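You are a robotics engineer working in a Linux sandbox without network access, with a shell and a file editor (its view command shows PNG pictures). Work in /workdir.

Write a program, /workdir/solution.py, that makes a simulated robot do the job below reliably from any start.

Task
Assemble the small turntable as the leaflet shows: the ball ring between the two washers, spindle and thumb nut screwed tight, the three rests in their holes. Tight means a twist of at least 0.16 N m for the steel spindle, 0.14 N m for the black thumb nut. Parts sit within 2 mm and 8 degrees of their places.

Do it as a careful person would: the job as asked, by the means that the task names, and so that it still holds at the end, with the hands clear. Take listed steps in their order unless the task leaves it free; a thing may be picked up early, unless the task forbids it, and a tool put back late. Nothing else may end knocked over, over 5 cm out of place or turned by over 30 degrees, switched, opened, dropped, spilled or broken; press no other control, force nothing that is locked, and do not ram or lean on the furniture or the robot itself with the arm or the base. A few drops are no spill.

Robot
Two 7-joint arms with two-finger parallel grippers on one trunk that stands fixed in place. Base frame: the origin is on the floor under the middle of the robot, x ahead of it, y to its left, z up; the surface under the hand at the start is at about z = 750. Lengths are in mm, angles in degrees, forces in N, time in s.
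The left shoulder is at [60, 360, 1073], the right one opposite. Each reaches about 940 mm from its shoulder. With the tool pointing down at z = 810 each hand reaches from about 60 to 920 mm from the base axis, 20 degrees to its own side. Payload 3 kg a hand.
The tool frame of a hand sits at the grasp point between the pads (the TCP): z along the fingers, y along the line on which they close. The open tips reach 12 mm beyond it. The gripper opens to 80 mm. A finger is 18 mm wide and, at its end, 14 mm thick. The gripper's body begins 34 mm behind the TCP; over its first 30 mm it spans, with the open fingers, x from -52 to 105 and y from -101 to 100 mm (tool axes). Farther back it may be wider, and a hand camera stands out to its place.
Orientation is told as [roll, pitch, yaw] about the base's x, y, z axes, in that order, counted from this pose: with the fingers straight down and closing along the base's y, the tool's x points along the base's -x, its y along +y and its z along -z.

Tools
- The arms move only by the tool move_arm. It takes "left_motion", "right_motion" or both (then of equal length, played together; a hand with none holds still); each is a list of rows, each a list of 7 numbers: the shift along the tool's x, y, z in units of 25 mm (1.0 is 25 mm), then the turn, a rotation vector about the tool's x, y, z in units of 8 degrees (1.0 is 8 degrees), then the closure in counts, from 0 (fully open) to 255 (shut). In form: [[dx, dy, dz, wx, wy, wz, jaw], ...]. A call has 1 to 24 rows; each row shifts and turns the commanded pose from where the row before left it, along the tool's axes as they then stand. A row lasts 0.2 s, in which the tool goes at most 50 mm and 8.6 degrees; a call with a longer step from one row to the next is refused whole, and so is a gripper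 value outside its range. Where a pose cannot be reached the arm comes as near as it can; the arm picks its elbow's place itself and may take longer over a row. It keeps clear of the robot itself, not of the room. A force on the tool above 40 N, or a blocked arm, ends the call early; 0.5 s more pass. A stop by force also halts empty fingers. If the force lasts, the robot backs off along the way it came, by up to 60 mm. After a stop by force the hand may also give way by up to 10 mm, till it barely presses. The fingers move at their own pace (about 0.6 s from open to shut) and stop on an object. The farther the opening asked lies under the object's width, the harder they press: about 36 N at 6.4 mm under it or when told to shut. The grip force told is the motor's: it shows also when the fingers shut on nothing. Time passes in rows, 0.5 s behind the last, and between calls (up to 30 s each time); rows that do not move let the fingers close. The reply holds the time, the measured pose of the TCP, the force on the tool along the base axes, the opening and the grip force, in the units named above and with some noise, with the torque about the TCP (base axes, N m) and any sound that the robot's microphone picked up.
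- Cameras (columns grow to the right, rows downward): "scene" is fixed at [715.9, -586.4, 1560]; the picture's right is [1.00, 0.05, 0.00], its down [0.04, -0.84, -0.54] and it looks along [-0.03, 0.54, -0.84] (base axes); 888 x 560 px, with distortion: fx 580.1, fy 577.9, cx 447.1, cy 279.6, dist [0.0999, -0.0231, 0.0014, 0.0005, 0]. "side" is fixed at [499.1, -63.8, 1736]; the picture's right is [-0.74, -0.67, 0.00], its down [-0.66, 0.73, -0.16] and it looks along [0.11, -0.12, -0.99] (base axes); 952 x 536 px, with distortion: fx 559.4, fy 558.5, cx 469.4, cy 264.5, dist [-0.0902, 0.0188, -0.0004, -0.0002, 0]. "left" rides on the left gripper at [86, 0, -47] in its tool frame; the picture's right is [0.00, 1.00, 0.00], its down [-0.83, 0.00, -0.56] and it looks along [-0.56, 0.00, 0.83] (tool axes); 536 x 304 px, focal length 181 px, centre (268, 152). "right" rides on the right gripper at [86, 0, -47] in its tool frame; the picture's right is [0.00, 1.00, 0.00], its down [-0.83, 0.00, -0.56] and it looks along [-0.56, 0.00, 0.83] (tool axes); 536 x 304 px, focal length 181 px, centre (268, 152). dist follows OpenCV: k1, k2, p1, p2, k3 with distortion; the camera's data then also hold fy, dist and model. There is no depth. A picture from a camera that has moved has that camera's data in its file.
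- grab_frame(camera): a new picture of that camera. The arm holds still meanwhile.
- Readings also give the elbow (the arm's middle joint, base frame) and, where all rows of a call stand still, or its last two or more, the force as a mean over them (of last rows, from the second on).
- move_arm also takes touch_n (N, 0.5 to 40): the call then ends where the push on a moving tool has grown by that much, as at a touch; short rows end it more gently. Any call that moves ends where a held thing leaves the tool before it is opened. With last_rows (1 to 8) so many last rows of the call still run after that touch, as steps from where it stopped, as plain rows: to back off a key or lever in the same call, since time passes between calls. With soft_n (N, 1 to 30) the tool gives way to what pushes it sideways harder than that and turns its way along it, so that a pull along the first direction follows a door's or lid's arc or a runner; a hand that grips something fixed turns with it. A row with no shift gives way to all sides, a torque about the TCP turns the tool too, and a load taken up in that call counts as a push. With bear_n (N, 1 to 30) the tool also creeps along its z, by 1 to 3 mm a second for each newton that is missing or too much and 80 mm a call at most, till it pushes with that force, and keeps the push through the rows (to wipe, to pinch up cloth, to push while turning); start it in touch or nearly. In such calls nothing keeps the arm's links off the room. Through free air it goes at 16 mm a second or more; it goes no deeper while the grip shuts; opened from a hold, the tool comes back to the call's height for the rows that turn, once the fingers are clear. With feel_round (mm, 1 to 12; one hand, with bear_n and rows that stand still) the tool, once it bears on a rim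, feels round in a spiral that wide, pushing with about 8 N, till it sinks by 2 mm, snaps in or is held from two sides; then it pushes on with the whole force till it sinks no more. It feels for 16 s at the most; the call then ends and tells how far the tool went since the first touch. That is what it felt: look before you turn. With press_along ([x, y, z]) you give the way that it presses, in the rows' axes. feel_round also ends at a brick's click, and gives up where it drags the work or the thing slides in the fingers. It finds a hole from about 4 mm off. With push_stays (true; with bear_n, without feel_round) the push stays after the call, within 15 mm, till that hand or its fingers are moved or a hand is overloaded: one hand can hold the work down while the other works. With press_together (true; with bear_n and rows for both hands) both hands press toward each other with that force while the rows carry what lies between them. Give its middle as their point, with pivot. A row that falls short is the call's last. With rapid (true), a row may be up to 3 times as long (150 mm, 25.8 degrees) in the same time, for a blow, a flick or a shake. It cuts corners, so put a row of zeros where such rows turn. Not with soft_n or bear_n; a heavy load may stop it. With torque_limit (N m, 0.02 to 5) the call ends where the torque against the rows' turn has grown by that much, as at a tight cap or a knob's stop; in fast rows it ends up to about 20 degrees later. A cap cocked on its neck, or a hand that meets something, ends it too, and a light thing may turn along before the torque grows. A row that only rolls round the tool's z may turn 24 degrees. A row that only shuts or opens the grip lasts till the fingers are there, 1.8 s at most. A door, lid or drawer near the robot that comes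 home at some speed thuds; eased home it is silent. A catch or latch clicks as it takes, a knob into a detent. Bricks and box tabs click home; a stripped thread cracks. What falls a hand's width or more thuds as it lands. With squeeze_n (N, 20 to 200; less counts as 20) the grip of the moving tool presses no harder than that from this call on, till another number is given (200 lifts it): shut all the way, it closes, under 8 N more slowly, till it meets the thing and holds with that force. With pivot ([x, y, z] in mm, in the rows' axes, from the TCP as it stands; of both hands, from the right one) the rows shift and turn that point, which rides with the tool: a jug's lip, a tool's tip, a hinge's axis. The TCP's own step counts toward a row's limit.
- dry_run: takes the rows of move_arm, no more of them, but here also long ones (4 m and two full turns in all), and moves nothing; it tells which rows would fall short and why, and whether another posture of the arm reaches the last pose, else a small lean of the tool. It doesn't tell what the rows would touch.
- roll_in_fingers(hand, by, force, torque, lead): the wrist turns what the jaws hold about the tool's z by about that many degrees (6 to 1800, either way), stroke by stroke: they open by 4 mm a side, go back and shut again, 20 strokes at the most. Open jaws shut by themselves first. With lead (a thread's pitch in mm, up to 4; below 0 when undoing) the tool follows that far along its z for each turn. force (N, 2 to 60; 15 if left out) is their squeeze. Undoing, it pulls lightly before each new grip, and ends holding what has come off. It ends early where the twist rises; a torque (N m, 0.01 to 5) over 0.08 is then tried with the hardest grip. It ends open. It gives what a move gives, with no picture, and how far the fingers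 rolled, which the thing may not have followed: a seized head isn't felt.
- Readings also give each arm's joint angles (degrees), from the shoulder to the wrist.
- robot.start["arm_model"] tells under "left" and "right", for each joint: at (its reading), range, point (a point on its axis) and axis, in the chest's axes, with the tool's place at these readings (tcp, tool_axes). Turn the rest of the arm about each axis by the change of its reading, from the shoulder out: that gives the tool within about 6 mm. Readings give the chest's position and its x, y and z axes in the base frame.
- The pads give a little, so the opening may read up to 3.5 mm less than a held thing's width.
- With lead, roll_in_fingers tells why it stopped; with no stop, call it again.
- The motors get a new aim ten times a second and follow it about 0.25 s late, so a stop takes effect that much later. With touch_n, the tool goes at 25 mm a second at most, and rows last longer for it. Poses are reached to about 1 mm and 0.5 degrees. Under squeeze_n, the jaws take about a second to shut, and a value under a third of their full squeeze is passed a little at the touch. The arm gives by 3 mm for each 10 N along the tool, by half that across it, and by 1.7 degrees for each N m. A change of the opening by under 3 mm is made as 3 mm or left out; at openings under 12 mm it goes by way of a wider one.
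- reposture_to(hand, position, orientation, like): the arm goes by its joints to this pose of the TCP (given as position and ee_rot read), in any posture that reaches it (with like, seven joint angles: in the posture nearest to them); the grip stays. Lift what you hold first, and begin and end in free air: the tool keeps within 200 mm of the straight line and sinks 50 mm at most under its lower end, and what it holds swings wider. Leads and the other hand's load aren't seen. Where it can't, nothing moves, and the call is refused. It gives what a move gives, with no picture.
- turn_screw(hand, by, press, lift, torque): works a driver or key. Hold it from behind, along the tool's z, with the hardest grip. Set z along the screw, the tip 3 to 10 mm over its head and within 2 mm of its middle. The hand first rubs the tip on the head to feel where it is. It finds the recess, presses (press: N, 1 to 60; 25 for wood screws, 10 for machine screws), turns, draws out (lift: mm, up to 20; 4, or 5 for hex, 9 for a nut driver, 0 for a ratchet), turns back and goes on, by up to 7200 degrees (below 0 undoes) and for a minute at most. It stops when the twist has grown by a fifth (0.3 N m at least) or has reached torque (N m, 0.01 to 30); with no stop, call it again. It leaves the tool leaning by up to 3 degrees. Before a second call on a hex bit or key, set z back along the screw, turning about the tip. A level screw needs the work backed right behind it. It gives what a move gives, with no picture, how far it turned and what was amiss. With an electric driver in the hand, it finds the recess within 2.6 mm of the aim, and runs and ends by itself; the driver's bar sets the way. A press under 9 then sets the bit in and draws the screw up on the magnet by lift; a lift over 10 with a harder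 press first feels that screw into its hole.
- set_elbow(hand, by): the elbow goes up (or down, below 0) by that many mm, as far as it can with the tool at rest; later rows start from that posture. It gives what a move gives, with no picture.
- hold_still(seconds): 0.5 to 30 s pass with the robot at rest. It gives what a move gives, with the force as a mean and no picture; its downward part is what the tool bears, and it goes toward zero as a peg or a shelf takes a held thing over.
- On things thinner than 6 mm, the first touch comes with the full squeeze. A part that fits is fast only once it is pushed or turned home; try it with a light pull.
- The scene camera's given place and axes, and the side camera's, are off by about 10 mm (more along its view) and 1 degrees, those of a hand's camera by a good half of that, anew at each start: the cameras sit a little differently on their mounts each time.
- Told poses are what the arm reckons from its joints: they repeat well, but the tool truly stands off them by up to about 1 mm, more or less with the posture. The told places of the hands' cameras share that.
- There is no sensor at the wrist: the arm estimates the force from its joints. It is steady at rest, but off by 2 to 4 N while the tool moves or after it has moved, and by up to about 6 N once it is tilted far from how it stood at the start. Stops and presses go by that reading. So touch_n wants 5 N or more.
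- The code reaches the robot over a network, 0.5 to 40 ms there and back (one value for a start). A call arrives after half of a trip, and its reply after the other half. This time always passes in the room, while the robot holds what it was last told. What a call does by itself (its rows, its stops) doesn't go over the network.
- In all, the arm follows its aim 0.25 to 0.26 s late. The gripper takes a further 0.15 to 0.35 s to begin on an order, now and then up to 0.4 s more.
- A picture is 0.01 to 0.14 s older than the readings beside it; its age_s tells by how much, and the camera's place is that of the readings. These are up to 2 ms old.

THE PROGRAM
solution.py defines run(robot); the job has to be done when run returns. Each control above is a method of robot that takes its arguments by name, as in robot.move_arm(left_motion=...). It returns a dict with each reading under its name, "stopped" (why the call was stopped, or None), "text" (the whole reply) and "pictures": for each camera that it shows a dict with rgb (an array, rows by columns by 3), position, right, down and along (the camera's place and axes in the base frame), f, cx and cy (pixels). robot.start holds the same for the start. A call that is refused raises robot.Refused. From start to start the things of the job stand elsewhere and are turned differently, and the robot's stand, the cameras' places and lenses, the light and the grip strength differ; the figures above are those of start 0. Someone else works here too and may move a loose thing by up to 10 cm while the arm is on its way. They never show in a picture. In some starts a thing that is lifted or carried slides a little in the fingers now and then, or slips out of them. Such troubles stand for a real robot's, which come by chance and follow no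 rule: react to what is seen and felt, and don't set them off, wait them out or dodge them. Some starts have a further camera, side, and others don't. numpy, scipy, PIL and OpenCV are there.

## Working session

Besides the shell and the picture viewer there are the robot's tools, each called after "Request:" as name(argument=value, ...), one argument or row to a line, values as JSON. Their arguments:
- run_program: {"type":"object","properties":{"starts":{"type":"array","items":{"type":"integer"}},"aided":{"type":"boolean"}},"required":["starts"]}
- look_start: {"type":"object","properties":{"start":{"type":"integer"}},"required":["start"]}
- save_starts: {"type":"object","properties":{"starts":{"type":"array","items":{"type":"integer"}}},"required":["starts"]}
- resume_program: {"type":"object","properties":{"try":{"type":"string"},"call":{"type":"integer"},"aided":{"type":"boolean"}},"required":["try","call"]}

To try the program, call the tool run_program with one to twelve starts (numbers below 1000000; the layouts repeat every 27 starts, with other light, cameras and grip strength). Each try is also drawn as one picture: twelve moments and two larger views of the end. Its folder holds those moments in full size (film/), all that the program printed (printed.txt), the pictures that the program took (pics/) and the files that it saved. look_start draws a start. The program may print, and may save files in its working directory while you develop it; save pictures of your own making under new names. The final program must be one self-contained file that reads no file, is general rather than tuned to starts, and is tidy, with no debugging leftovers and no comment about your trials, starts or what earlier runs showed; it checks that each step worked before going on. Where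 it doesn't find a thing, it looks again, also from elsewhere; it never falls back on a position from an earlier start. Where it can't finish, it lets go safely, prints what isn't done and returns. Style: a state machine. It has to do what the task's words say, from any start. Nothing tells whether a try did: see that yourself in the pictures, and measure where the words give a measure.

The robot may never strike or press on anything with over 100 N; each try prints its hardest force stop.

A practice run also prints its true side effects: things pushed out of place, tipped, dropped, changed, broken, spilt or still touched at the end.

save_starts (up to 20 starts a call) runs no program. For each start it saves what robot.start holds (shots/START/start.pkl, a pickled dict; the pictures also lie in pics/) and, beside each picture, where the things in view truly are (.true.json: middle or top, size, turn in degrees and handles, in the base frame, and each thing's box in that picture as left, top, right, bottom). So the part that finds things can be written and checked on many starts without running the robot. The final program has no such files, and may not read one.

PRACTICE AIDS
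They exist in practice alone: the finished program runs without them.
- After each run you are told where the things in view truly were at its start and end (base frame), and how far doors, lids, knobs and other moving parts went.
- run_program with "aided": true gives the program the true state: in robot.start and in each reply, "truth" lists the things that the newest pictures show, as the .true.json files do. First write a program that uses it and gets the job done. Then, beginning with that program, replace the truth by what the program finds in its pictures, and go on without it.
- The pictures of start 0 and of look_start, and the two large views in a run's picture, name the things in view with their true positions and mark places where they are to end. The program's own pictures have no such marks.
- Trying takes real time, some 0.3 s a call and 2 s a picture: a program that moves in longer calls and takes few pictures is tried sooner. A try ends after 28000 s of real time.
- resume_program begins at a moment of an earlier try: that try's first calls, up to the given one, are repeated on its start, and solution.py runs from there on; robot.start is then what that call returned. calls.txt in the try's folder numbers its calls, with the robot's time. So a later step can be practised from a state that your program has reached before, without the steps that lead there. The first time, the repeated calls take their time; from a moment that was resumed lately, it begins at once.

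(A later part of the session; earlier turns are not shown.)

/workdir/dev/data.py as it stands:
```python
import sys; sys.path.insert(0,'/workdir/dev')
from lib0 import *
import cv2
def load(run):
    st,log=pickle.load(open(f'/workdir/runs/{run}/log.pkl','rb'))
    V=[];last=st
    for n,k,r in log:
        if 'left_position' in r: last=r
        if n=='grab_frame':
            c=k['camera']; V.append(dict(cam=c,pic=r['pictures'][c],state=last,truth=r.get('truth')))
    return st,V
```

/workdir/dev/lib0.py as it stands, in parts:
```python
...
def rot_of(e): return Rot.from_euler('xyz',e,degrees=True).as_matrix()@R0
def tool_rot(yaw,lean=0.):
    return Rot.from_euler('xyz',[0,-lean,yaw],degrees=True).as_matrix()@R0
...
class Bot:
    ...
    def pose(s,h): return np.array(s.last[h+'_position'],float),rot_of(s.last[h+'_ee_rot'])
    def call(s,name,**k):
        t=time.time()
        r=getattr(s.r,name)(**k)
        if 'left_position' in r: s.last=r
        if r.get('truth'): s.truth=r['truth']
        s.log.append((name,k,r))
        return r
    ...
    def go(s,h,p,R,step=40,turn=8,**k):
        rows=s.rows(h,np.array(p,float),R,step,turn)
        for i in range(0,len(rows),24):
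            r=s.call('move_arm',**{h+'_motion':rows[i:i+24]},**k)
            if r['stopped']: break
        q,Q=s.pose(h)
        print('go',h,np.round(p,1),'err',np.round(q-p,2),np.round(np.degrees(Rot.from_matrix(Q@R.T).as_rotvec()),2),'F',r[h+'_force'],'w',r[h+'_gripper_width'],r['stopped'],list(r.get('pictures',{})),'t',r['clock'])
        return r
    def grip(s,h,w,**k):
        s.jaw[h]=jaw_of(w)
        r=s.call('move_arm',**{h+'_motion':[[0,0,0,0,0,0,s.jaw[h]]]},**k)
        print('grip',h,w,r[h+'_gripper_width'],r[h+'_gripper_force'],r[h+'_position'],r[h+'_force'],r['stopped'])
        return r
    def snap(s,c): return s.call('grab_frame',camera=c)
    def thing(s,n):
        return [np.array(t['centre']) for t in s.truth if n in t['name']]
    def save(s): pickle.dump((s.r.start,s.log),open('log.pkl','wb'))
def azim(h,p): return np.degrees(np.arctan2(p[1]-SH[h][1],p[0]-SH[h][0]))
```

View /workdir/view/a.png

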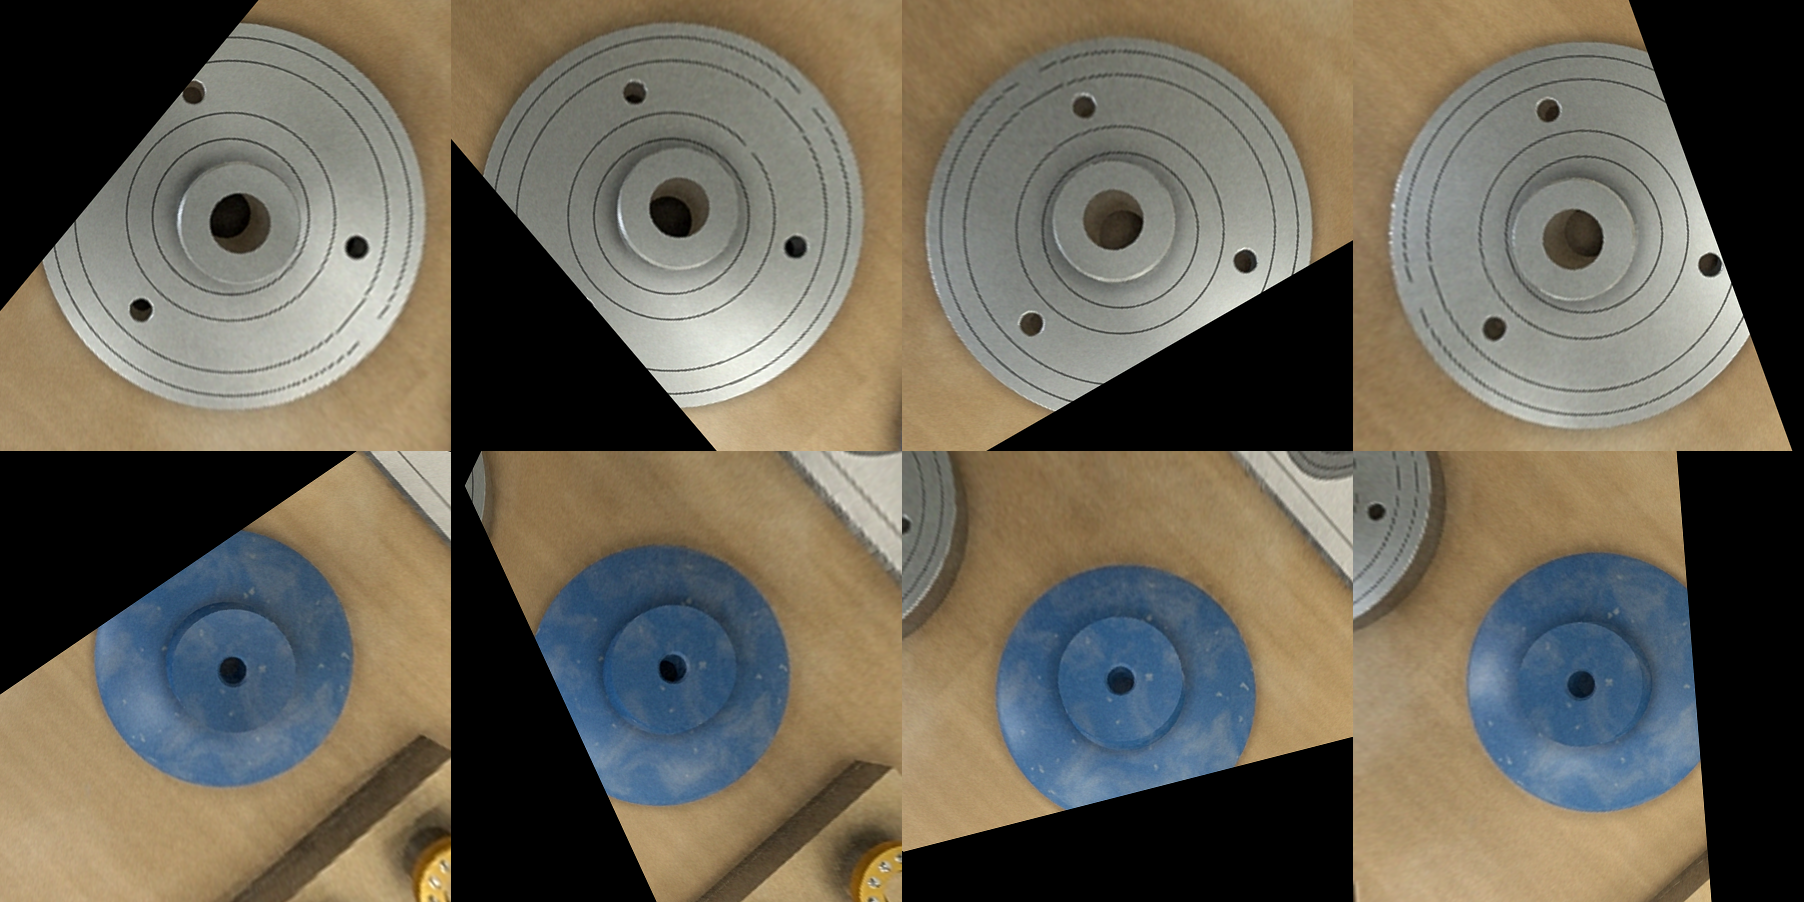

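```bash
cd /workdir; cat > dev/geo.py <<'E'
# offline: free-geometry bundle adjustment
from data import *
from scipy.optimize import least_squares
CN=np.array([[0,1,0],[-0.8264,0,-0.5631],[-0.5631,0,0.8264]]).T
def cam(v,c,mode):
    p=v['pic'];s=v['state'];h=v['cam']
    if mode==0:
        R=rot_of(s[h+'_ee_rot']);t=np.array(s[h+'_position'])
    else:
        R=np.c_[p['right'],p['down'],p['along']]@CN.T; t=p['position']-R@[86,0,-47]
        if mode==2: t=np.array(s[h+'_position'])
    return t+R@(np.array([86,0,-47.])+c[:3]),R@Rot.from_rotvec(np.radians(c[3:6])).as_matrix()@CN
def proj(v,P,c,mode):
    o,A=cam(v,c,mode);q=(P-o)@A;p=v['pic']
    return q[...,:2]/q[...,2:]*p['f']*(1+c[6]/100)+[p['cx']-.5,p['cy']-.5]
G={
'foot':dict(o=[655,-88,750],solids=[(0,62,0,10),(0,26,0,34)],e=[(62,11,'far'),(62,0.5,'near'),(26,34,'all'),(5.5,34,'all')]),
'head':dict(o=[497,9,750],solids=[(0,75,0,8),(10.5,21,0,23)],e=[(75,8,'far'),(75,0,'near'),(70,8,'line'),(61,8,'line'),(41,8,'line'),(31,8,'line'),(10.5,23,'all'),(20,23,'all')]),
'washer':dict(o=[649,-271,774],solids=[(10.5,20,0,4)],e=[(20,4,'far'),(19.5,4,'near'),(20,0,'near'),(10.5,4,'all')]),
'ring':dict(o=[751,-181,774],solids=[(10.5,20,0,6)],e=[(20,5,'far'),(20,5,'near'),(20,1,'near'),(10.7,5,'all')]),
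'nut':dict(o=[451,-173,750],solids=[(4,14,0,11)],e=[(13.6,11,'far'),(13.6,0,'near'),(4,11,'all')]),
'rest':dict(o=[756,-275,757],solids=[(0,8,0,36)],e=[(8,9,'near'),(8,31,'near'),(7,37,'far')]),
'spindle':dict(o=[807,-230,757],solids=[(0,21,10,20),(0,10,0,54),(0,4,0,68)],e=[(20.5,21,'far'),(20.5,21,'near'),(10,21,'near'),(10,54,'all')]),
}
def pts(o,r,z,a): return o+np.c_[r*np.cos(a),r*np.sin(a),z+0*a]
def measure(v,g,k,c,mode,reach):
    r,z,kind=g['e'][k];o=np.array(g['o'],float);C,A=cam(v,c,mode)
    a=np.linspace(0,2*np.pi,72,endpoint=False);P=pts(o,r,z,a)
    rad=np.c_[np.cos(a),np.sin(a),0*a];fac=((C-P)*rad).sum(1)/np.linalg.norm(C-P,axis=1)
    ok=np.ones(72,bool)
    if kind=='far': ok&=fac<-.05
    if kind=='near': ok&=fac>.2
    d=(C-P)/np.linalg.norm(C-P,axis=1)[:,None];S=P[:,None]+d[:,None]*np.arange(2,90,1.)[:,None]-o
    rho=np.hypot(S[...,0],S[...,1])
    for ri,ro,z0,z1 in g['solids']: ok&=~((rho>ri+.7)&(rho<ro-.7)&(S[...,2]>z0+.7)&(S[...,2]<z1-.7)).any(1)
    q=proj(v,P,c,mode);t=proj(v,pts(o,r,z,a+.01),c,mode)-q;n=np.c_[-t[:,1],t[:,0]];n/=np.linalg.norm(n,axis=1)[:,None]
    ok&=(q[:,0]>6)&(q[:,0]<530)&(q[:,1]>6)&(q[:,1]<298)&(((P-C)@A)[:,2]>20)&~((q[:,1]>215)&(abs(q[:,0]-268)>65))
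    s=np.arange(-reach-1,reach+1.01,.25);U=(q[:,None]+n[:,None]*s[:,None]).astype('f4')
    I=cv2.remap(v['f32'],U[...,0],U[...,1],cv2.INTER_CUBIC)
    if kind=='line': m=I.mean(2);g_=np.minimum(m[:,8:],m[:,:-8])-m[:,4:-4]+ (m[:,8:]+m[:,:-8])/2-m[:,4:-4]
    else: g_=np.linalg.norm(I[:,6:-2]-I[:,2:-6],axis=2)
    j=g_.argmax(1);ok&=(j>0)&(j<g_.shape[1]-1)&(g_.max(1)>10);j=np.clip(j,1,g_.shape[1]-2);i=np.arange(72)
    y0,y1,y2=g_[i,j-1],g_[i,j],g_[i,j+1];off=s[4:-4][j]+.25*.5*(y0-y2)/(y0-2*y1+y2-1e-9)
    return a[ok],(q+n*off[:,None])[ok],n[ok]
if __name__=='__main__':
    st,V=load('004_start1');mode=int(sys.argv[1])
    for v in V: v['f32']=cv2.GaussianBlur(v['pic']['rgb'].astype('f4'),(0,0),.5)
    use=dict(foot=range(0,8),spindle=range(8,16),ring=range(16,24),washer=range(24,32),rest=range(32,40),nut=range(40,48),head=range(48,56))
    c=np.zeros(7)
    for it,(names,reach,free) in enumerate([(['foot'],8,0),(['foot','washer','nut'],5,0),(['foot','washer','nut'],3,0),(list(G),3,1),(list(G),2.5,1),(list(G),2,1),(list(G),1.5,1)]):
        obs=[(nm,k,i,*measure(V[i],G[nm],k,c,mode,reach)) for nm in names for k in range(len(G[nm]['e'])) for i in use[nm]]
        obs=[o for o in obs if len(o[3])>3]
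        x0=list(c);idx={}
        for nm in names:
            idx[nm]=len(x0);x0+=G[nm]['o'][:2]
            for e in G[nm]['e']: x0+=e[:2]
        x0=np.array(x0,float);w=np.full(len(x0),1. if free else 100.);w[:6]=.3;w[6]=100 if len(sys.argv)<3 else .1
        for nm in names: w[idx[nm]:idx[nm]+2]=.01
        w[idx['foot']+7]=100
        if 'head' in idx: w[idx['head']+15]=100
        def res(x,split=False):
            out=[]
            for nm,k,i,a,q,n in obs:
                j=idx[nm];out.append(((proj(V[i],pts(np.r_[x[j:j+2],G[nm]['o'][2]],x[j+2+2*k],x[j+3+2*k],a),x[:7],mode)-q)*n).sum(1))
            return out if split else np.concatenate(out)
        def rob(x):
            r=res(x);return np.r_[np.sign(r)*np.sqrt(np.log1p((r/(reach/6))**2))*reach/6,(x-x0)*w]
        x=least_squares(rob,x0,max_nfev=12).x;c=x[:7]
        for nm in names:
            j=idx[nm];G[nm]['o'][:2]=list(x[j:j+2]);G[nm]['e']=[(x[j+2+2*k],x[j+3+2*k],e[2]) for k,e in enumerate(G[nm]['e'])]
        print(it,c.round(2),np.median(abs(res(x))).round(3))
    R=res(x,1)
    for nm in G:
        print(nm,np.round(G[nm]['o'],2))
        for k,e in enumerate(G[nm]['e']):
            rr=np.concatenate([r for r,o in zip(R,obs) if o[:2]==(nm,k)]+[[9]]);print('   ',np.round(e[:2],2),e[2],len(rr),np.median(abs(rr)).round(2))
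    pickle.dump((G,c),open('dev/geo.pkl','wb'))
E
time python3 dev/geo.py 1 | head -7; python3 dev/geo.py 2 | sed -n 7p;  python3 dev/geo.py 0 f | sed -n 7p; python3 dev/geo.py 0
```

```text
0 [-2.84 -4.11  0.8  -0.59  1.57 -0.2   0.  ] 1.829
1 [-2.33 -2.5   3.13  0.25  0.5   0.67  0.  ] 1.0
2 [-1.57 -2.18  4.15  0.41 -0.18  0.74  0.  ] 0.782
3 [-2.73 -2.26  3.65  0.43  0.43  0.75  0.  ] 0.486
4 [-2.93 -2.28  3.9   0.4   0.53  0.78  0.  ] 0.487
5 [-2.86 -2.31  3.98  0.37  0.5   0.78  0.  ] 0.453
6 [-2.85 -2.35  3.96  0.36  0.51  0.76  0.  ] 0.396
6 [-3.21 -2.03  4.43  0.49  0.52  0.94  0.  ] 0.391
6 [-0.92 -1.84  1.4   0.57  0.4   1.    3.56] 0.389
0 [-2.95 -5.25 -0.08 -1.2   1.81 -0.41  0.  ] 1.878
1 [-2.69 -3.93  3.03 -0.53  0.71  0.44  0.  ] 0.992
2 [-1.93 -2.93  4.32  0.06 -0.05  0.58  0.  ] 0.754
3 [-2.79 -2.3   4.13  0.4   0.35  0.82  0.  ] 0.522
4 [-3.19 -2.13  4.37  0.48  0.51  0.84  0.  ] 0.512
5 [-3.17 -2.07  4.5   0.51  0.49  0.87  0.  ] 0.484
6 [-3.2  -1.98  4.43  0.54  0.5   0.92  0.  ] 0.398
foot [654.54 -88.19 750.  ]
    [60.88 13.7 ] far 404 0.44
    [61.06  0.7 ] near 1 9.0
    [23.77 34.  ] all 412 0.4
    [ 5.16 33.65] all 520 0.25
head [496.13   8.93 750.  ]
    [73.93  8.55] far 361 0.35
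    [75.  0.] near 1 9.0
    [68.29  8.82] line 398 0.33
    [59.36  8.81] line 423 0.35
    [39.59  8.85] line 481 0.34
    [29.69  8.77] line 414 0.32
    [10.12 23.  ] all 474 0.42
    [20.56 23.36] all 400 0.52
washer [ 648.34 -271.33  774.  ]
    [19.5   2.97] far 281 0.4
    [20.24  3.79] near 106 0.65
    [19.56  2.32] near 103 0.56
    [10.    2.83] all 499 0.44
ring [ 750.65 -181.53  774.  ]
    [19.86  4.  ] far 283 0.63
    [20.15  5.4 ] near 87 0.26
    [18.87  2.87] near 77 0.26
    [9.4 5.8] all 478 0.5
nut [ 450.26 -172.83  750.  ]
    [13.68 10.07] far 288 0.4
    [13.16  0.1 ] near 106 0.36
    [ 4.12 10.95] all 483 0.34
rest [ 755.62 -275.1   757.  ]
    [7.63 8.56] near 125 0.49
    [ 7.51 31.92] near 126 0.35
    [ 7.65 35.76] far 253 0.42
spindle [ 807.12 -230.08  757.  ]
    [20.16 19.99] far 196 0.49
    [20.47 19.32] near 88 0.37
    [ 9.33 19.52] near 102 0.21
    [ 9.63 56.09] all 388 0.61
real	0m50.082s
user	1m0.462s
sys	0m0.508s
```

```bash
cd /workdir; cat > dev/geo2.py <<'E'
from geo import *
st,V=load('004_start1');G,c=pickle.load(open('dev/geo.pkl','rb'))
for v in V: v['f32']=cv2.GaussianBlur(v['pic']['rgb'].astype('f4'),(0,0),.5)
ims=[]
for nm,ii in [('head',range(48,56)),('foot',range(0,4))]:
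  for i in ii:
    im=cv2.resize(V[i]['pic']['rgb'],None,fx=1.5,fy=1.5,interpolation=cv2.INTER_CUBIC);g=G[nm]
    for k,e in enumerate(g['e']):
        a,q,n=measure(V[i],g,k,c,0,2.5)
        if len(a)==0: continue
        p=proj(V[i],pts(np.array(g['o']),e[0],e[1],a),c,0);r=((q-p)*n).sum(1)
        for pp,nn,rr in zip(p,n,r): cv2.line(im,tuple(((pp+.5)*1.5).astype(int)),tuple(((pp+.5+nn*rr*10)*1.5).astype(int)),(255,0,0),1)
    ims.append(im[:400,180:630])
cv2.imwrite('view/a.png',np.vstack([np.hstack(ims[k:k+4]) for k in (0,4,8)])[...,::-1])
E
python3 dev/geo2.py
```

```text
(no output)
```

View /workdir/view/a.png

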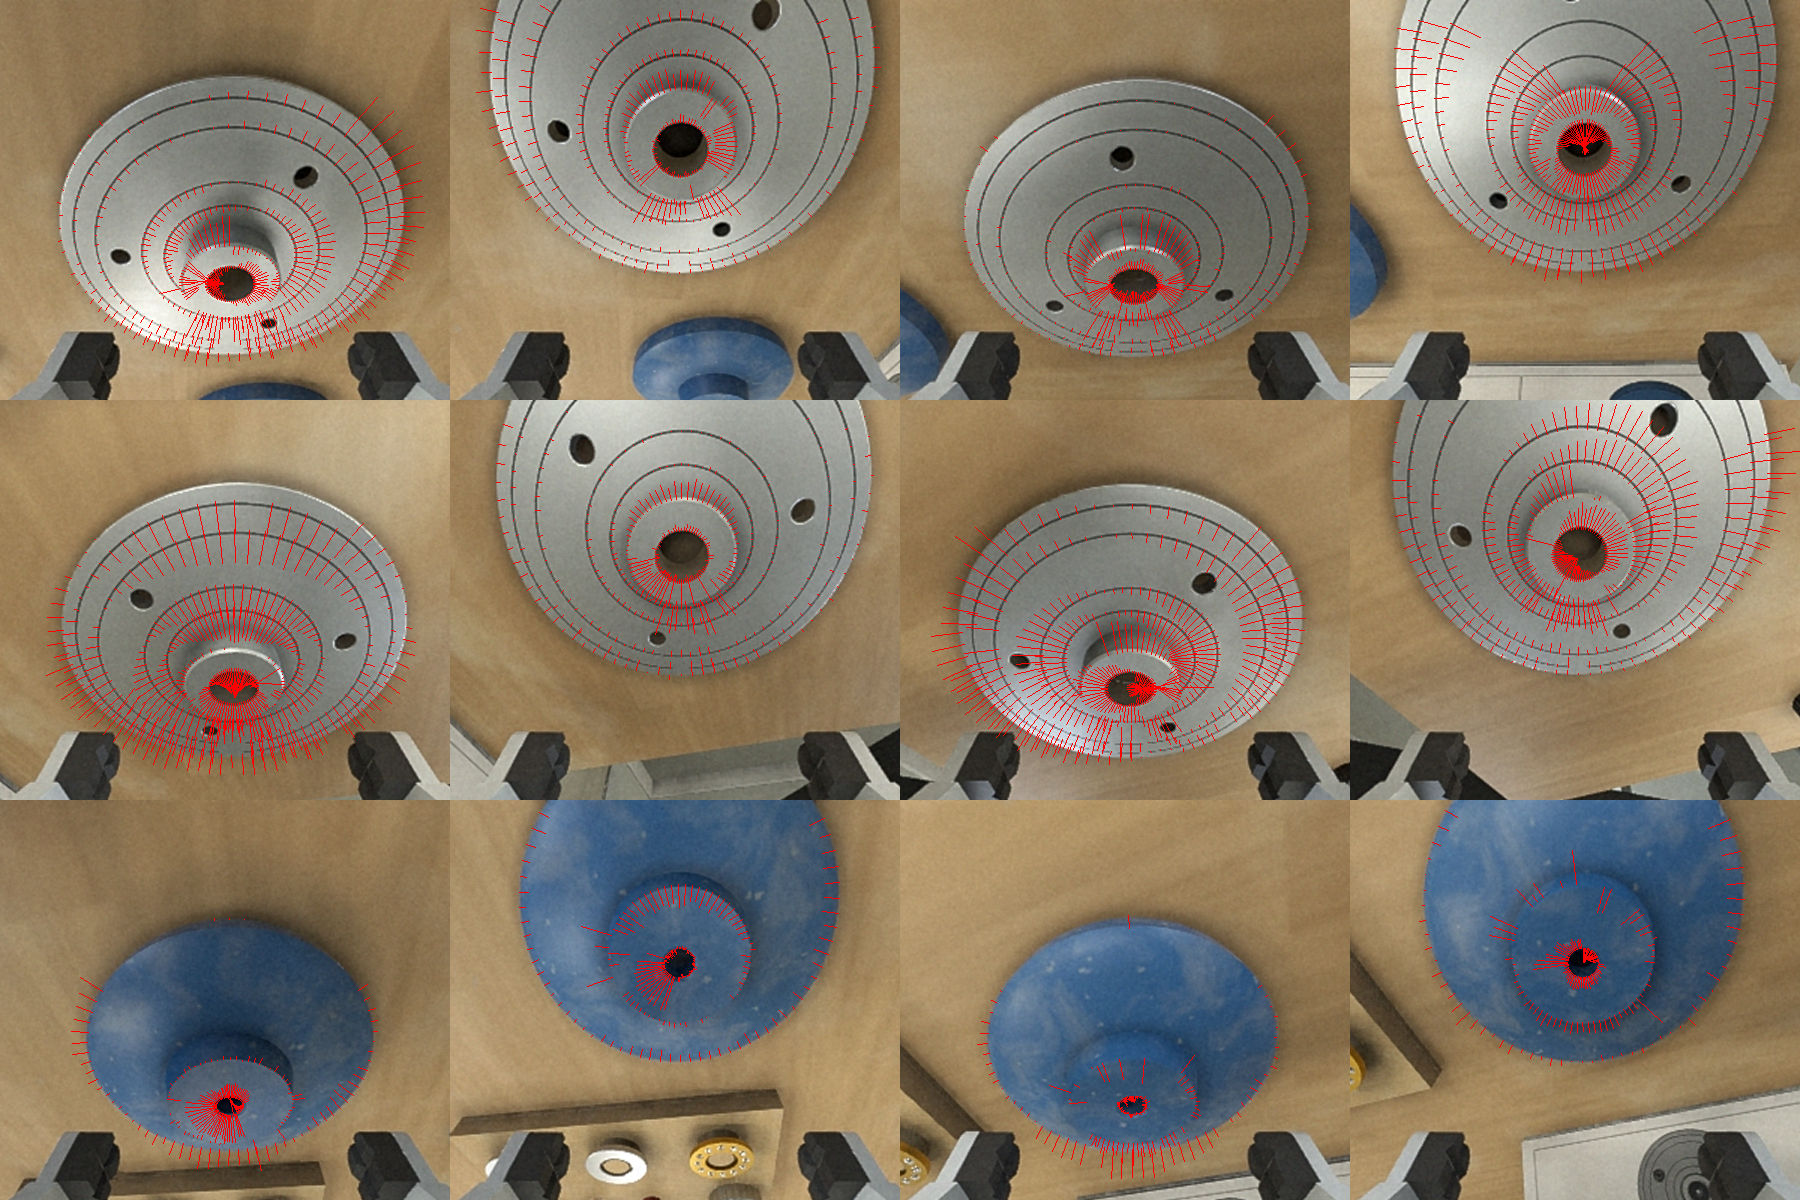

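```bash
cd /workdir; cat > dev/ex3.py <<'E'
def run(robot):
    b=Bot(robot)
    T={n:b.thing(n) for n in ['foot','spindle','washer','ring','head','nut','rest']}
    def look(h):
        p=b.pose(h)[0]; b.call('hold_still',seconds=0.5); print('settle',np.round(b.pose(h)[0]-p,1)); b.snap(h)
    try:
        h='right'
        b.go('left',[450,400,1070],tool_rot(0))
        for n,z in [('foot',810),('spindle',845),('ring',845),('washer',830),('rest',845),('nut',785),('head',810)]:
            p=T[n][0].copy(); yaw=azim(h,p)
            b.go(h,[p[0],p[1],900],tool_rot(yaw))
            for dy in [-80,0,80,160]:
                R=tool_rot(yaw+dy)
                b.go(h,[p[0],p[1],z+30],R)
                b.go(h,np.array([p[0],p[1],z])+R[:,0]*(25 if n in('foot','head','nut') else 0),R); look(h)
                b.go(h,np.array([p[0],p[1],z+20])-R[:,0]*(50 if n in('foot','head','nut') or dy else 0),R); look(h)
            b.go(h,[p[0],p[1],900],tool_rot(yaw))
    finally: b.save()
E
cat dev/lib0.py dev/ex3.py > solution.py
```

```text
(no output)
```

Request:
run_program(
  starts=[1],
  aided=true,
)

```text
start 1: the program ran to its end; ended at 238 s after 211 calls; force stops 0; side effects: none; picture: runs/005_start1/film.png
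truly, at the start (base frame, mm): iron turntable foot middle [655.0, -88.0, 767.0], turned -42.0 degrees; steel washer middle [649.0, -271.0, 776.0], turned -49.0 degrees; brass ball ring middle [751.0, -181.0, 777.0], turned -49.0 degrees; steel washer middle [700.0, -226.0, 776.0], turned -49.0 degrees; turntable head middle [497.0, 9.0, 761.0], turned 136.0 degrees; red pot rest middle [756.0, -275.0, 777.0], turned -49.0 degrees; red pot rest middle [722.0, -305.0, 777.0], turned -49.0 degrees; red pot rest middle [687.0, -336.0, 777.0], turned -49.0 degrees; steel spindle middle [807.0, -230.0, 791.0], turned 131.0 degrees; black thumb nut middle [451.0, -173.0, 755.0], turned 111.0 degrees; small turntable leaflet middle [738.0, 155.0, 883.0], turned -49.0 degrees; parts holder middle [725.0, -254.0, 763.0], turned -49.0 degrees
truly, at the end (base frame, mm): iron turntable foot middle [655.0, -88.0, 767.0], turned -42.0 degrees; steel washer middle [649.0, -271.0, 776.0], turned -49.0 degrees; brass ball ring middle [751.0, -181.0, 777.0], turned -49.0 degrees; steel washer middle [700.0, -226.0, 776.0], turned -49.0 degrees; turntable head middle [497.0, 9.0, 761.0], turned 136.0 degrees; red pot rest middle [756.0, -275.0, 777.0], turned -49.0 degrees; red pot rest middle [722.0, -305.0, 777.0], turned -49.0 degrees; red pot rest middle [687.0, -336.0, 777.0], turned -49.0 degrees; steel spindle middle [807.0, -230.0, 791.0], turned 131.0 degrees; black thumb nut middle [451.0, -173.0, 755.0], turned 111.0 degrees; small turntable leaflet middle [738.0, 155.0, 883.0], turned -49.0 degrees; parts holder middle [725.0, -254.0, 763.0], turned -49.0 degrees
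5. ] err [-0.81  0.18 -0.3 ] [ 0.32 -0.02 -0.06] F [-0.7, 0.7, 1.3] w 79.9 None [] t 187.8
settle [ 0.2 -0.3  0. ]
go right [ 437.6 -124.8  805. ] err [ 0.61 -0.37  0.  ] [-0.32  0.02 -0.06] F [1.5, 0.9, -0.1] w 79.9 None [] t 189.8
settle [0.1 0.3 0.3]
go right [ 451. -173.  815.] err [-0.9 -0.3 -0.3] [0.19 0.12 0.34] F [-0.1, 0.7, 0.2] w 79.9 None [] t 193.3
go right [ 475.9 -170.6  785. ] err [-0.38 -0.52  0.1 ] [ 0.1   0.01 -0.36] F [1.9, 0.5, 0.3] w 79.9 None [] t 194.8
settle [0.1 0.1 0. ]
go right [ 401.2 -177.8  805. ] err [1.26 0.74 0.2 ] [-0.31  0.07  0.14] F [1.5, -0.4, 0.0] w 79.9 None [] t 197.6
settle [0. 0. 0.]
go right [ 451. -173.  900.] err [-1.2 -1.2 -0.5] [0.31 0.04 0.04] F [0.7, -1.6, -1.4] w 79.9 None [] t 204.1
go right [497.   9. 900.] err [ 0.5 -0.4 -1. ] [-0.24 -0.33 -0.28] F [-1.8, 0.3, -1.7] w 79.9 None [] t 205.8
go right [497.   9. 840.] err [-0.3 -0.2  0.3] [ 0.05  0.22 -0.28] F [-0.4, 0.6, 0.0] w 79.9 None [] t 208.4
go right [477.8  25.  810. ] err [-0.4   0.49  0.1 ] [-0.01  0.14  0.42] F [1.2, 0.6, 0.7] w 79.9 None [] t 209.1
settle [ 0.4 -0.9  0.1]
go right [535.4 -23.  830. ] err [-0.8   1.82  0.7 ] [-0.12 -0.29  0.02] F [0.8, 0.0, 0.6] w 79.9 None [] t 211.8
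settle [ 0.   0.  -0.1]
go right [497.   9. 840.] err [ 0.2 -0.8 -0.2] [-0.22 -0.05 -0.18] F [0.9, 1.4, 0.1] w 79.9 None [] t 216.2
go right [477.9  -7.1 810. ] err [ 0.3  -0.47  0.4 ] [ 0.27 -0.16  0.32] F [-0.3, 1.3, -1.2] w 79.9 None [] t 217.1
settle [0.  0.  0.1]
go right [535.2  41.3 830. ] err [ 0.5  -0.46 -0.1 ] [-0.16  0.65 -0.18] F [-1.4, 1.7, -0.3] w 79.9 None [] t 219.0
settle [0.  0.  0.1]
go right [497.   9. 840.] err [-0.4  0.3  0.4] [-0.26 -0.15  0.22] F [0.6, 0.9, -0.5] w 79.9 None [] t 222.8
go right [509.6 -12.6 810. ] err [-0.17  0.51 -0.7 ] [ 0.4   0.11 -0.38] F [0.1, 1.1, -0.6] w 79.9 None [] t 223.7
settle [-0.1  0.2  0.2]
go right [471.9  52.2 830. ] err [ 0.43 -0.92 -1.2 ] [-0.26 -0.15 -0.18] F [0.9, 0.4, -1.9] w 79.9 None [] t 225.7
settle [-0.4  0.6  0.9]
go right [497.   9. 840.] err [ 0.4  0.1 -0.6] [ 0.13 -0.06  0.32] F [0.8, 1.9, 1.0] w 79.9 None [] t 229.4
go right [520.5  17.6 810. ] err [-0.77 -0.22 -0.1 ] [0.06 0.13 0.02] F [-1.2, -0.1, -0.6] w 79.9 None [] t 230.2
settle [ 0.4 -0.2  0.3]
go right [450.1  -8.2 830. ] err [ 0.03  0.15 -0.2 ] [ 0.13 -0.06  0.02] F [1.9, 1.2, -0.1] w 79.9 None [] t 232.1
settle [0.1 0.1 0.2]
go right [497.   9. 900.] err [ 0.1  0.  -1.1] [ 0.06 -0.08 -0.18] F [0.8, -1.8, -1.6] w 79.9 None [] t 237.9
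```

```bash
cd /workdir; sed -i "s/004_start1/005_start1/" dev/geo.py dev/geo2.py; (python3 dev/geo.py 1 | sed -n 7p) & (python3 dev/geo.py 2 | sed -n 7p); wait;  python3 dev/geo.py 0 f | sed -n 7p; python3 dev/geo.py 0 | tail -n +7
```

```text
6 [-1.97 -2.71  3.2   0.38  0.35  0.54 -0.  ] 0.185
6 [-2.23 -2.72  3.52  0.38  0.4   0.53 -0.  ] 0.178
6 [-2.6  -2.65  3.83  0.41  0.48  0.55 -0.44] 0.177
6 [-2.26 -2.64  3.49  0.41  0.43  0.54 -0.  ] 0.176
foot [654.34 -88.36 750.  ]
    [61.93 12.48] far 331 0.22
    [61.67  1.1 ] near 58 0.16
    [23.93 33.98] all 459 0.26
    [ 5.21 32.85] all 517 0.19
head [496.15   9.01 750.  ]
    [74.72  8.82] far 370 0.18
    [74.72  0.19] near 28 0.28
    [68.9   9.31] line 456 0.13
    [59.92  9.31] line 492 0.13
    [39.95  9.3 ] line 546 0.13
    [29.94  9.33] line 492 0.12
    [10.2  23.01] all 577 0.17
    [20.99 22.13] all 468 0.23
washer [ 648.38 -270.67  774.  ]
    [19.49  3.89] far 328 0.21
    [19.78  2.78] near 111 0.16
    [19.61  2.48] near 109 0.17
    [10.27  3.3 ] all 574 0.19
ring [ 750.74 -181.18  774.  ]
    [20.03  4.32] far 321 0.22
    [20.14  4.74] near 86 0.16
    [19.63  3.63] near 83 0.16
    [9.84 5.21] all 464 0.32
nut [ 450.25 -173.31  750.  ]
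    [13.56 10.7 ] far 321 0.24
    [13.63  0.87] near 129 0.16
    [ 4.18 11.17] all 577 0.15
rest [ 755.88 -274.94  757.  ]
    [7.77 8.53] near 127 0.11
    [ 8.11 33.09] near 155 0.11
    [ 7.3  36.63] far 292 0.11
spindle [ 806.91 -230.22  757.  ]
    [20.15 20.47] far 213 0.28
    [20.75 19.61] near 110 0.25
    [ 9.5  19.67] near 117 0.16
    [ 9.96 56.93] all 461 0.2
```

```bash
cd /workdir; cat >> dev/lib0.py <<'E'
def brief(r,h='right'):
    skip=('left_' if h=='right' else 'right_','left j','right j','chest',h+'_joint',h+'_elbow')
    return ' | '.join(l for l in r['text'].split('\n') if not l.startswith(skip))
def fine(b,h,p,R,n=3):
    for i in range(n):
        b.go(h,p,R); b.call('hold_still',seconds=.5)
        if np.linalg.norm((b.pose(h)[0]-p)[:2])<.35: break
def tell(b,*names):
    b.snap('side')
    for t in b.truth:
        if any(n in t['name'] for n in names): print('   TRUTH',{k:v for k,v in t.items() if k!='size'})
E
cat > dev/ex4.py <<'E'
def run(robot):
    b=Bot(robot); h='right'
    F=np.array([654.34,-88.36]);S=np.array([806.91,-230.22])
    try:
        b.go('left',[450,400,1070],tool_rot(0))
        R=tool_rot(10); b.go(h,[*S,900],R); b.grip(h,45); fine(b,h,[*S,803],R); b.grip(h,0); z=b.pose(h)[0][2]
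        print(brief(b.call('hold_still',seconds=2)))
        b.go(h,[*S,830],R,step=10); b.go(h,[*S,880],R); R=tool_rot(25); b.go(h,[*F,880],R)
        zt=z+784-757
        fine(b,h,[*F,zt+3],R); print('tip at hole when z=',zt); b.snap(h)
        r=b.go(h,[*F,zt-12],R,step=2,touch_n=6); print(brief(r)); tell(b,'spindle','foot')
        r=b.call('move_arm',right_motion=[[0,0,0,0,0,0,255]]*5,bear_n=8,feel_round=3); print(brief(r)); tell(b,'spindle','foot'); b.snap(h)
        r=b.grip(h,30); b.call('hold_still',seconds=2); tell(b,'spindle','foot'); b.snap(h)
        for i in range(3):
            r=b.call('roll_in_fingers',hand=h,by=1800,force=15,torque=.25,lead=1.5); print(brief(r)); tell(b,'spindle','foot'); b.snap(h)
            if 'twist' in r['text'] or r['stopped']: break
    finally: b.save()
E
cat dev/lib0.py dev/ex4.py > solution.py
```

```text
(no output)
```

Request:
run_program(
  starts=[1],
  aided=true,
)

```text
start 1: the program ran to its end; ended at 190 s after 32 calls; force stops 0; side effects: none; picture: runs/006_start1/film.png
truly, at the start (base frame, mm): iron turntable foot middle [655.0, -88.0, 767.0], turned -42.0 degrees; steel washer middle [649.0, -271.0, 776.0], turned -49.0 degrees; brass ball ring middle [751.0, -181.0, 777.0], turned -49.0 degrees; steel washer middle [700.0, -226.0, 776.0], turned -49.0 degrees; turntable head middle [497.0, 9.0, 761.0], turned 136.0 degrees; red pot rest middle [756.0, -275.0, 777.0], turned -49.0 degrees; red pot rest middle [722.0, -305.0, 777.0], turned -49.0 degrees; red pot rest middle [687.0, -336.0, 777.0], turned -49.0 degrees; steel spindle middle [807.0, -230.0, 791.0], turned 131.0 degrees; black thumb nut middle [451.0, -173.0, 755.0], turned 111.0 degrees; small turntable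 leaflet middle [738.0, 155.0, 883.0], turned -49.0 degrees; parts holder middle [725.0, -254.0, 763.0], turned -49.0 degrees
truly, at the end (base frame, mm): iron turntable foot middle [653.0, -91.0, 767.0], turned -44.0 degrees; steel washer middle [649.0, -271.0, 776.0], turned -49.0 degrees; brass ball ring middle [751.0, -181.0, 777.0], turned -49.0 degrees; steel washer middle [700.0, -226.0, 776.0], turned -49.0 degrees; turntable head middle [497.0, 9.0, 761.0], turned 136.0 degrees; red pot rest middle [756.0, -275.0, 777.0], turned -49.0 degrees; red pot rest middle [722.0, -305.0, 777.0], turned -49.0 degrees; red pot rest middle [687.0, -336.0, 777.0], turned -49.0 degrees; steel spindle middle [653.0, -91.0, 809.0], turned -117.0 degrees; black thumb nut middle [451.0, -173.0, 755.0], turned 111.0 degrees; parts holder middle [725.0, -254.0, 763.0], turned -49.0 degrees; small turntable leaflet middle [738.0, 155.0, 883.0], turned -49.0 degrees
ight_gripper_width: 19.6 | right_gripper_force: 20.0 | stopped in row 5 (right hand): the force on the tool changed by as much as was asked; the commanded pose now lies on the row's line, as far along as the tool got
   TRUTH {'name': 'iron turntable foot', 'centre': [655.0, -88.0, 767.0], 'yaw': -42.0, 'tilt': 0, 'foot_top_z': [750.0, 784.0]}
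   TRUTH {'name': 'steel spindle', 'centre': [655.0, -88.0, 818.0], 'yaw': 146.0, 'tilt': 0, 'foot_top_z': [784.0, 852.0]}
clock: 40.3 | right_position: [653.5, -90.6, 829.8] | right_ee_rot: [0.0, -0.7, 21.1] | right_force: [-2.0, 10.1, 6.6] | right_mean force: [0.5, 0.17, 5.97] | right_moment: [0.16, 0.19, -0.16] | right_gripper_width: 19.6 | right_gripper_force: 20.0 | the right tool went since the first touch: [-1.2, -2.2, -0.2]
   TRUTH {'name': 'iron turntable foot', 'centre': [654.0, -90.0, 767.0], 'yaw': -44.0, 'tilt': 0, 'foot_top_z': [750.0, 784.0]}
   TRUTH {'name': 'steel spindle', 'centre': [654.0, -91.0, 818.0], 'yaw': 144.0, 'tilt': 0, 'foot_top_z': [784.0, 852.0]}
grip right 30 29.6 0.0 [653.6, -90.6, 829.9] [1.4, -1.0, 0.7] None
   TRUTH {'name': 'iron turntable foot', 'centre': [654.0, -90.0, 767.0], 'yaw': -44.0, 'tilt': 0, 'foot_top_z': [750.0, 784.0]}
   TRUTH {'name': 'steel spindle', 'centre': [654.0, -90.0, 818.0], 'yaw': 144.0, 'tilt': 0, 'foot_top_z': [784.0, 852.0]}
clock: 105.1 | right_position: [653.3, -90.6, 824.0] | right_ee_rot: [-0.2, -0.8, -100.1] | right_force: [0.6, 0.4, 1.3] | right_mean force: [0.47, 0.12, 1.23] | right_moment: [0.03, -0.02, -0.15] | right_gripper_width: 31.4 | right_gripper_force: 0.0 | fingers rolled: 1020.0 | strokes: 7
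   TRUTH {'name': 'iron turntable foot', 'centre': [654.0, -91.0, 767.0], 'yaw': -44.0, 'tilt': 0, 'foot_top_z': [750.0, 784.0]}
   TRUTH {'name': 'steel spindle', 'centre': [654.0, -91.0, 814.0], 'yaw': -156.0, 'tilt': 0, 'foot_top_z': [779.0, 848.0]}
clock: 190.2 | right_position: [653.1, -90.7, 820.2] | right_ee_rot: [0.0, 0.7, 52.7] | right_force: [-0.2, 0.1, -1.1] | right_mean force: [-0.42, -0.11, -1.15] | right_moment: [0.0, 0.0, -0.11] | right_gripper_width: 31.4 | right_gripper_force: 0.1 | fingers rolled: 1032.0 | strokes: 9 | stopped: the twist at the wrist rose to the torque asked for
   TRUTH {'name': 'iron turntable foot', 'centre': [653.0, -91.0, 767.0], 'yaw': -44.0, 'tilt': 0, 'foot_top_z': [750.0, 784.0]}
   TRUTH {'name': 'steel spindle', 'centre': [653.0, -91.0, 809.0], 'yaw': -117.0, 'tilt': 0, 'foot_top_z': [775.0, 844.0]}
```

```bash
cd /workdir; cat runs/006_start1/printed.txt | cut -c1-700
```

```text
go left [ 450  400 1070] err [-0.7  0.4  0. ] [-0.2 -0.2 -0.1] F [0.2, -0.8, -0.1] w 79.9 None [] t 2.2
go right [ 806.9 -230.2  900. ] err [-0.61  0.72  1.3 ] [ 0.04 -0.2   0.2 ] F [-1.1, 2.4, -0.1] w 79.9 None [] t 4.5
grip right 45 45.1 0.1 [806.2, -230.4, 900.1] [0.9, 0.0, 0.9] None
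go right [ 806.9 -230.2  803. ] err [0.39 0.02 0.  ] [-0.04  0.2   0.2 ] F [0.3, -0.2, -0.8] w 45.1 None [] t 6.9
grip right 0 19.6 19.5 [807.2, -230.3, 803.0] [0.2, 0.5, -1.0] None
clock: 12.1 | right_position: [807.2, -230.3, 803.0] | right_ee_rot: [0.0, 0.2, 10.2] | right_force: [0.2, 0.6, -0.9] | right_mean force: [0.31, 0.73, -0.91] | right_moment: [-0.02, -0.05, -0.09] | right_gripper_width: 19.6 | right_gripper_force: 20.0
go right [ 806.9 -230.2  830. ] err [-0.31 -0.28  0.2 ] [-0.04  0.2   0.2 ] F [-0.8, 1.8, -3.4] w 19.6 None [] t 13.2
go right [ 806.9 -230.2  880. ] err [-0.31  0.42 -0.7 ] [-0.16 -0.23 -0.2 ] F [0.9, -0.1, -3.6] w 19.6 None [] t 14.2
go right [654.3 -88.4 880. ] err [-0.24 -1.04  1.6 ] [ 0.22 -0.01 -0.2 ] F [-0.3, -0.6, -3.4] w 19.6 None [] t 15.9
go right [654.3 -88.4 833. ] err [ 0.76  0.76 -0.8 ] [0.27 0.13 0.4 ] F [-0.3, 0.9, -0.9] w 19.6 None [] t 16.8
go right [654.3 -88.4 833. ] err [-0.24  0.06  0.4 ] [-0.4  -0.08 -0.2 ] F [-1.1, 1.0, -2.2] w 19.6 None [] t 18.8
go right [654.3 -88.4 833. ] err [ 0.16 -0.04 -0.4 ] [-0.01 -0.22 -0.2 ] F [-1.5, 1.2, -1.2] w 19.6 None [] t 20.6
tip at hole when z= 830.0
go right [654.3 -88.4 818. ] err [ 0.46 -0.14 11.8 ] [ 0.08 -0.18 -0.1 ] F [1.2, -0.7, -1.8] w 19.6 stopped in row 5 (right hand): the force on the tool changed by as much as was asked; the commanded pose now lies on the row's line, as far along as the tool got [] t 23.1
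clock: 23.1 | right_position: [654.8, -88.5, 829.8] | right_ee_rot: [0.0, -0.2, 24.9] | right_force: [1.2, -0.7, -1.8] | right_moment: [0.05, 0.14, -0.02] | right_gripper_width: 19.6 | right_gripper_force: 20.0 | stopped in row 5 (right hand): the force on the tool changed by as much as was asked; the commanded pose now lies on the row's line, as far along as the tool got
   TRUTH {'name': 'iron turntable foot', 'centre': [655.0, -88.0, 767.0], 'yaw': -42.0, 'tilt': 0, 'foot_top_z': [750.0, 784.0]}
   TRUTH {'name': 'steel spindle', 'centre': [655.0, -88.0, 818.0], 'yaw': 146.0, 'tilt': 0, 'foot_top_z': [784.0, 852.0]}
clock: 40.3 | right_position: [653.5, -90.6, 829.8] | right_ee_rot: [0.0, -0.7, 21.1] | right_force: [-2.0, 10.1, 6.6] | right_mean force: [0.5, 0.17, 5.97] | right_moment: [0.16, 0.19, -0.16] | right_gripper_width: 19.6 | right_gripper_force: 20.0 | the right tool went since the first touch: [-1.2, -2.2, -0.2]
   TRUTH {'name': 'iron turntable foot', 'centre': [654.0, -90.0, 767.0], 'yaw': -44.0, 'tilt': 0, 'foot_top_z': [750.0, 784.0]}
   TRUTH {'name': 'steel spindle', 'centre': [654.0, -91.0, 818.0], 'yaw': 144.0, 'tilt': 0, 'foot_top_z': [784.0, 852.0]}
grip right 30 29.6 0.0 [653.6, -90.6, 829.9] [1.4, -1.0, 0.7] None
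   TRUTH {'name': 'iron turntable foot', 'centre': [654.0, -90.0, 767.0], 'yaw': -44.0, 'tilt': 0, 'foot_top_z': [750.0, 784.0]}
   TRUTH {'name': 'steel spindle', 'centre': [654.0, -90.0, 818.0], 'yaw': 144.0, 'tilt': 0, 'foot_top_z': [784.0, 852.0]}
clock: 105.1 | right_position: [653.3, -90.6, 824.0] | right_ee_rot: [-0.2, -0.8, -100.1] | right_force: [0.6, 0.4, 1.3] | right_mean force: [0.47, 0.12, 1.23] | right_moment: [0.03, -0.02, -0.15] | right_gripper_width: 31.4 | right_gripper_force: 0.0 | fingers rolled: 1020.0 | strokes: 7
   TRUTH {'name': 'iron turntable foot', 'centre': [654.0, -91.0, 767.0], 'yaw': -44.0, 'tilt': 0, 'foot_top_z': [750.0, 784.0]}
   TRUTH {'name': 'steel spindle', 'centre': [654.0, -91.0, 814.0], 'yaw': -156.0, 'tilt': 0, 'foot_top_z': [779.0, 848.0]}
clock: 190.2 | right_position: [653.1, -90.7, 820.2] | right_ee_rot: [0.0, 0.7, 52.7] | right_force: [-0.2, 0.1, -1.1] | right_mean force: [-0.42, -0.11, -1.15] | right_moment: [0.0, 0.0, -0.11] | right_gripper_width: 31.4 | right_gripper_force: 0.1 | fingers rolled: 1032.0 | strokes: 9 | stopped: the twist at the wrist rose to the torque asked for
   TRUTH {'name': 'iron turntable foot', 'centre': [653.0, -91.0, 767.0], 'yaw': -44.0, 'tilt': 0, 'foot_top_z': [750.0, 784.0]}
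   TRUTH {'name': 'steel spindle', 'centre': [653.0, -91.0, 809.0], 'yaw': -117.0, 'tilt': 0, 'foot_top_z': [775.0, 844.0]}
```

```bash
cd /workdir; cat > dev/ex5.py <<'E'
def run(robot):
    b=Bot(robot); h='right'
    def turn(d,n,jaw):
        for i in range(n):
            r=b.call('move_arm',right_motion=[[0,0,0,0,0,d/8,jaw],[0,0,0,0,0,0,jaw],[0,0,0,0,0,0,jaw]])
            print(d,'yaw',r['right_ee_rot'][2],'M',r['right_moment'],'F',r['right_mean force'],r['right_gripper_force'],r['stopped'],r.get('sound'))
    try:
        turn(2,4,b.jaw[h]+155)
        b.grip(h,0); tell(b,'spindle','foot')
        turn(1,8,255);tell(b,'spindle','foot')
        turn(3,8,255);tell(b,'spindle','foot')
        b.grip(h,30)
        for tq in [.35,.5,1.]:
            r=b.call('roll_in_fingers',hand=h,by=360,force=15,torque=tq,lead=1.5); print(brief(r)); tell(b,'spindle','foot')
    finally: b.save()
E
cat dev/lib0.py dev/ex5.py > solution.py; tail -2 runs/006_start1/calls.txt
```

```text
31 190.2 s grab_frame
32 190.2 s grab_frame
```

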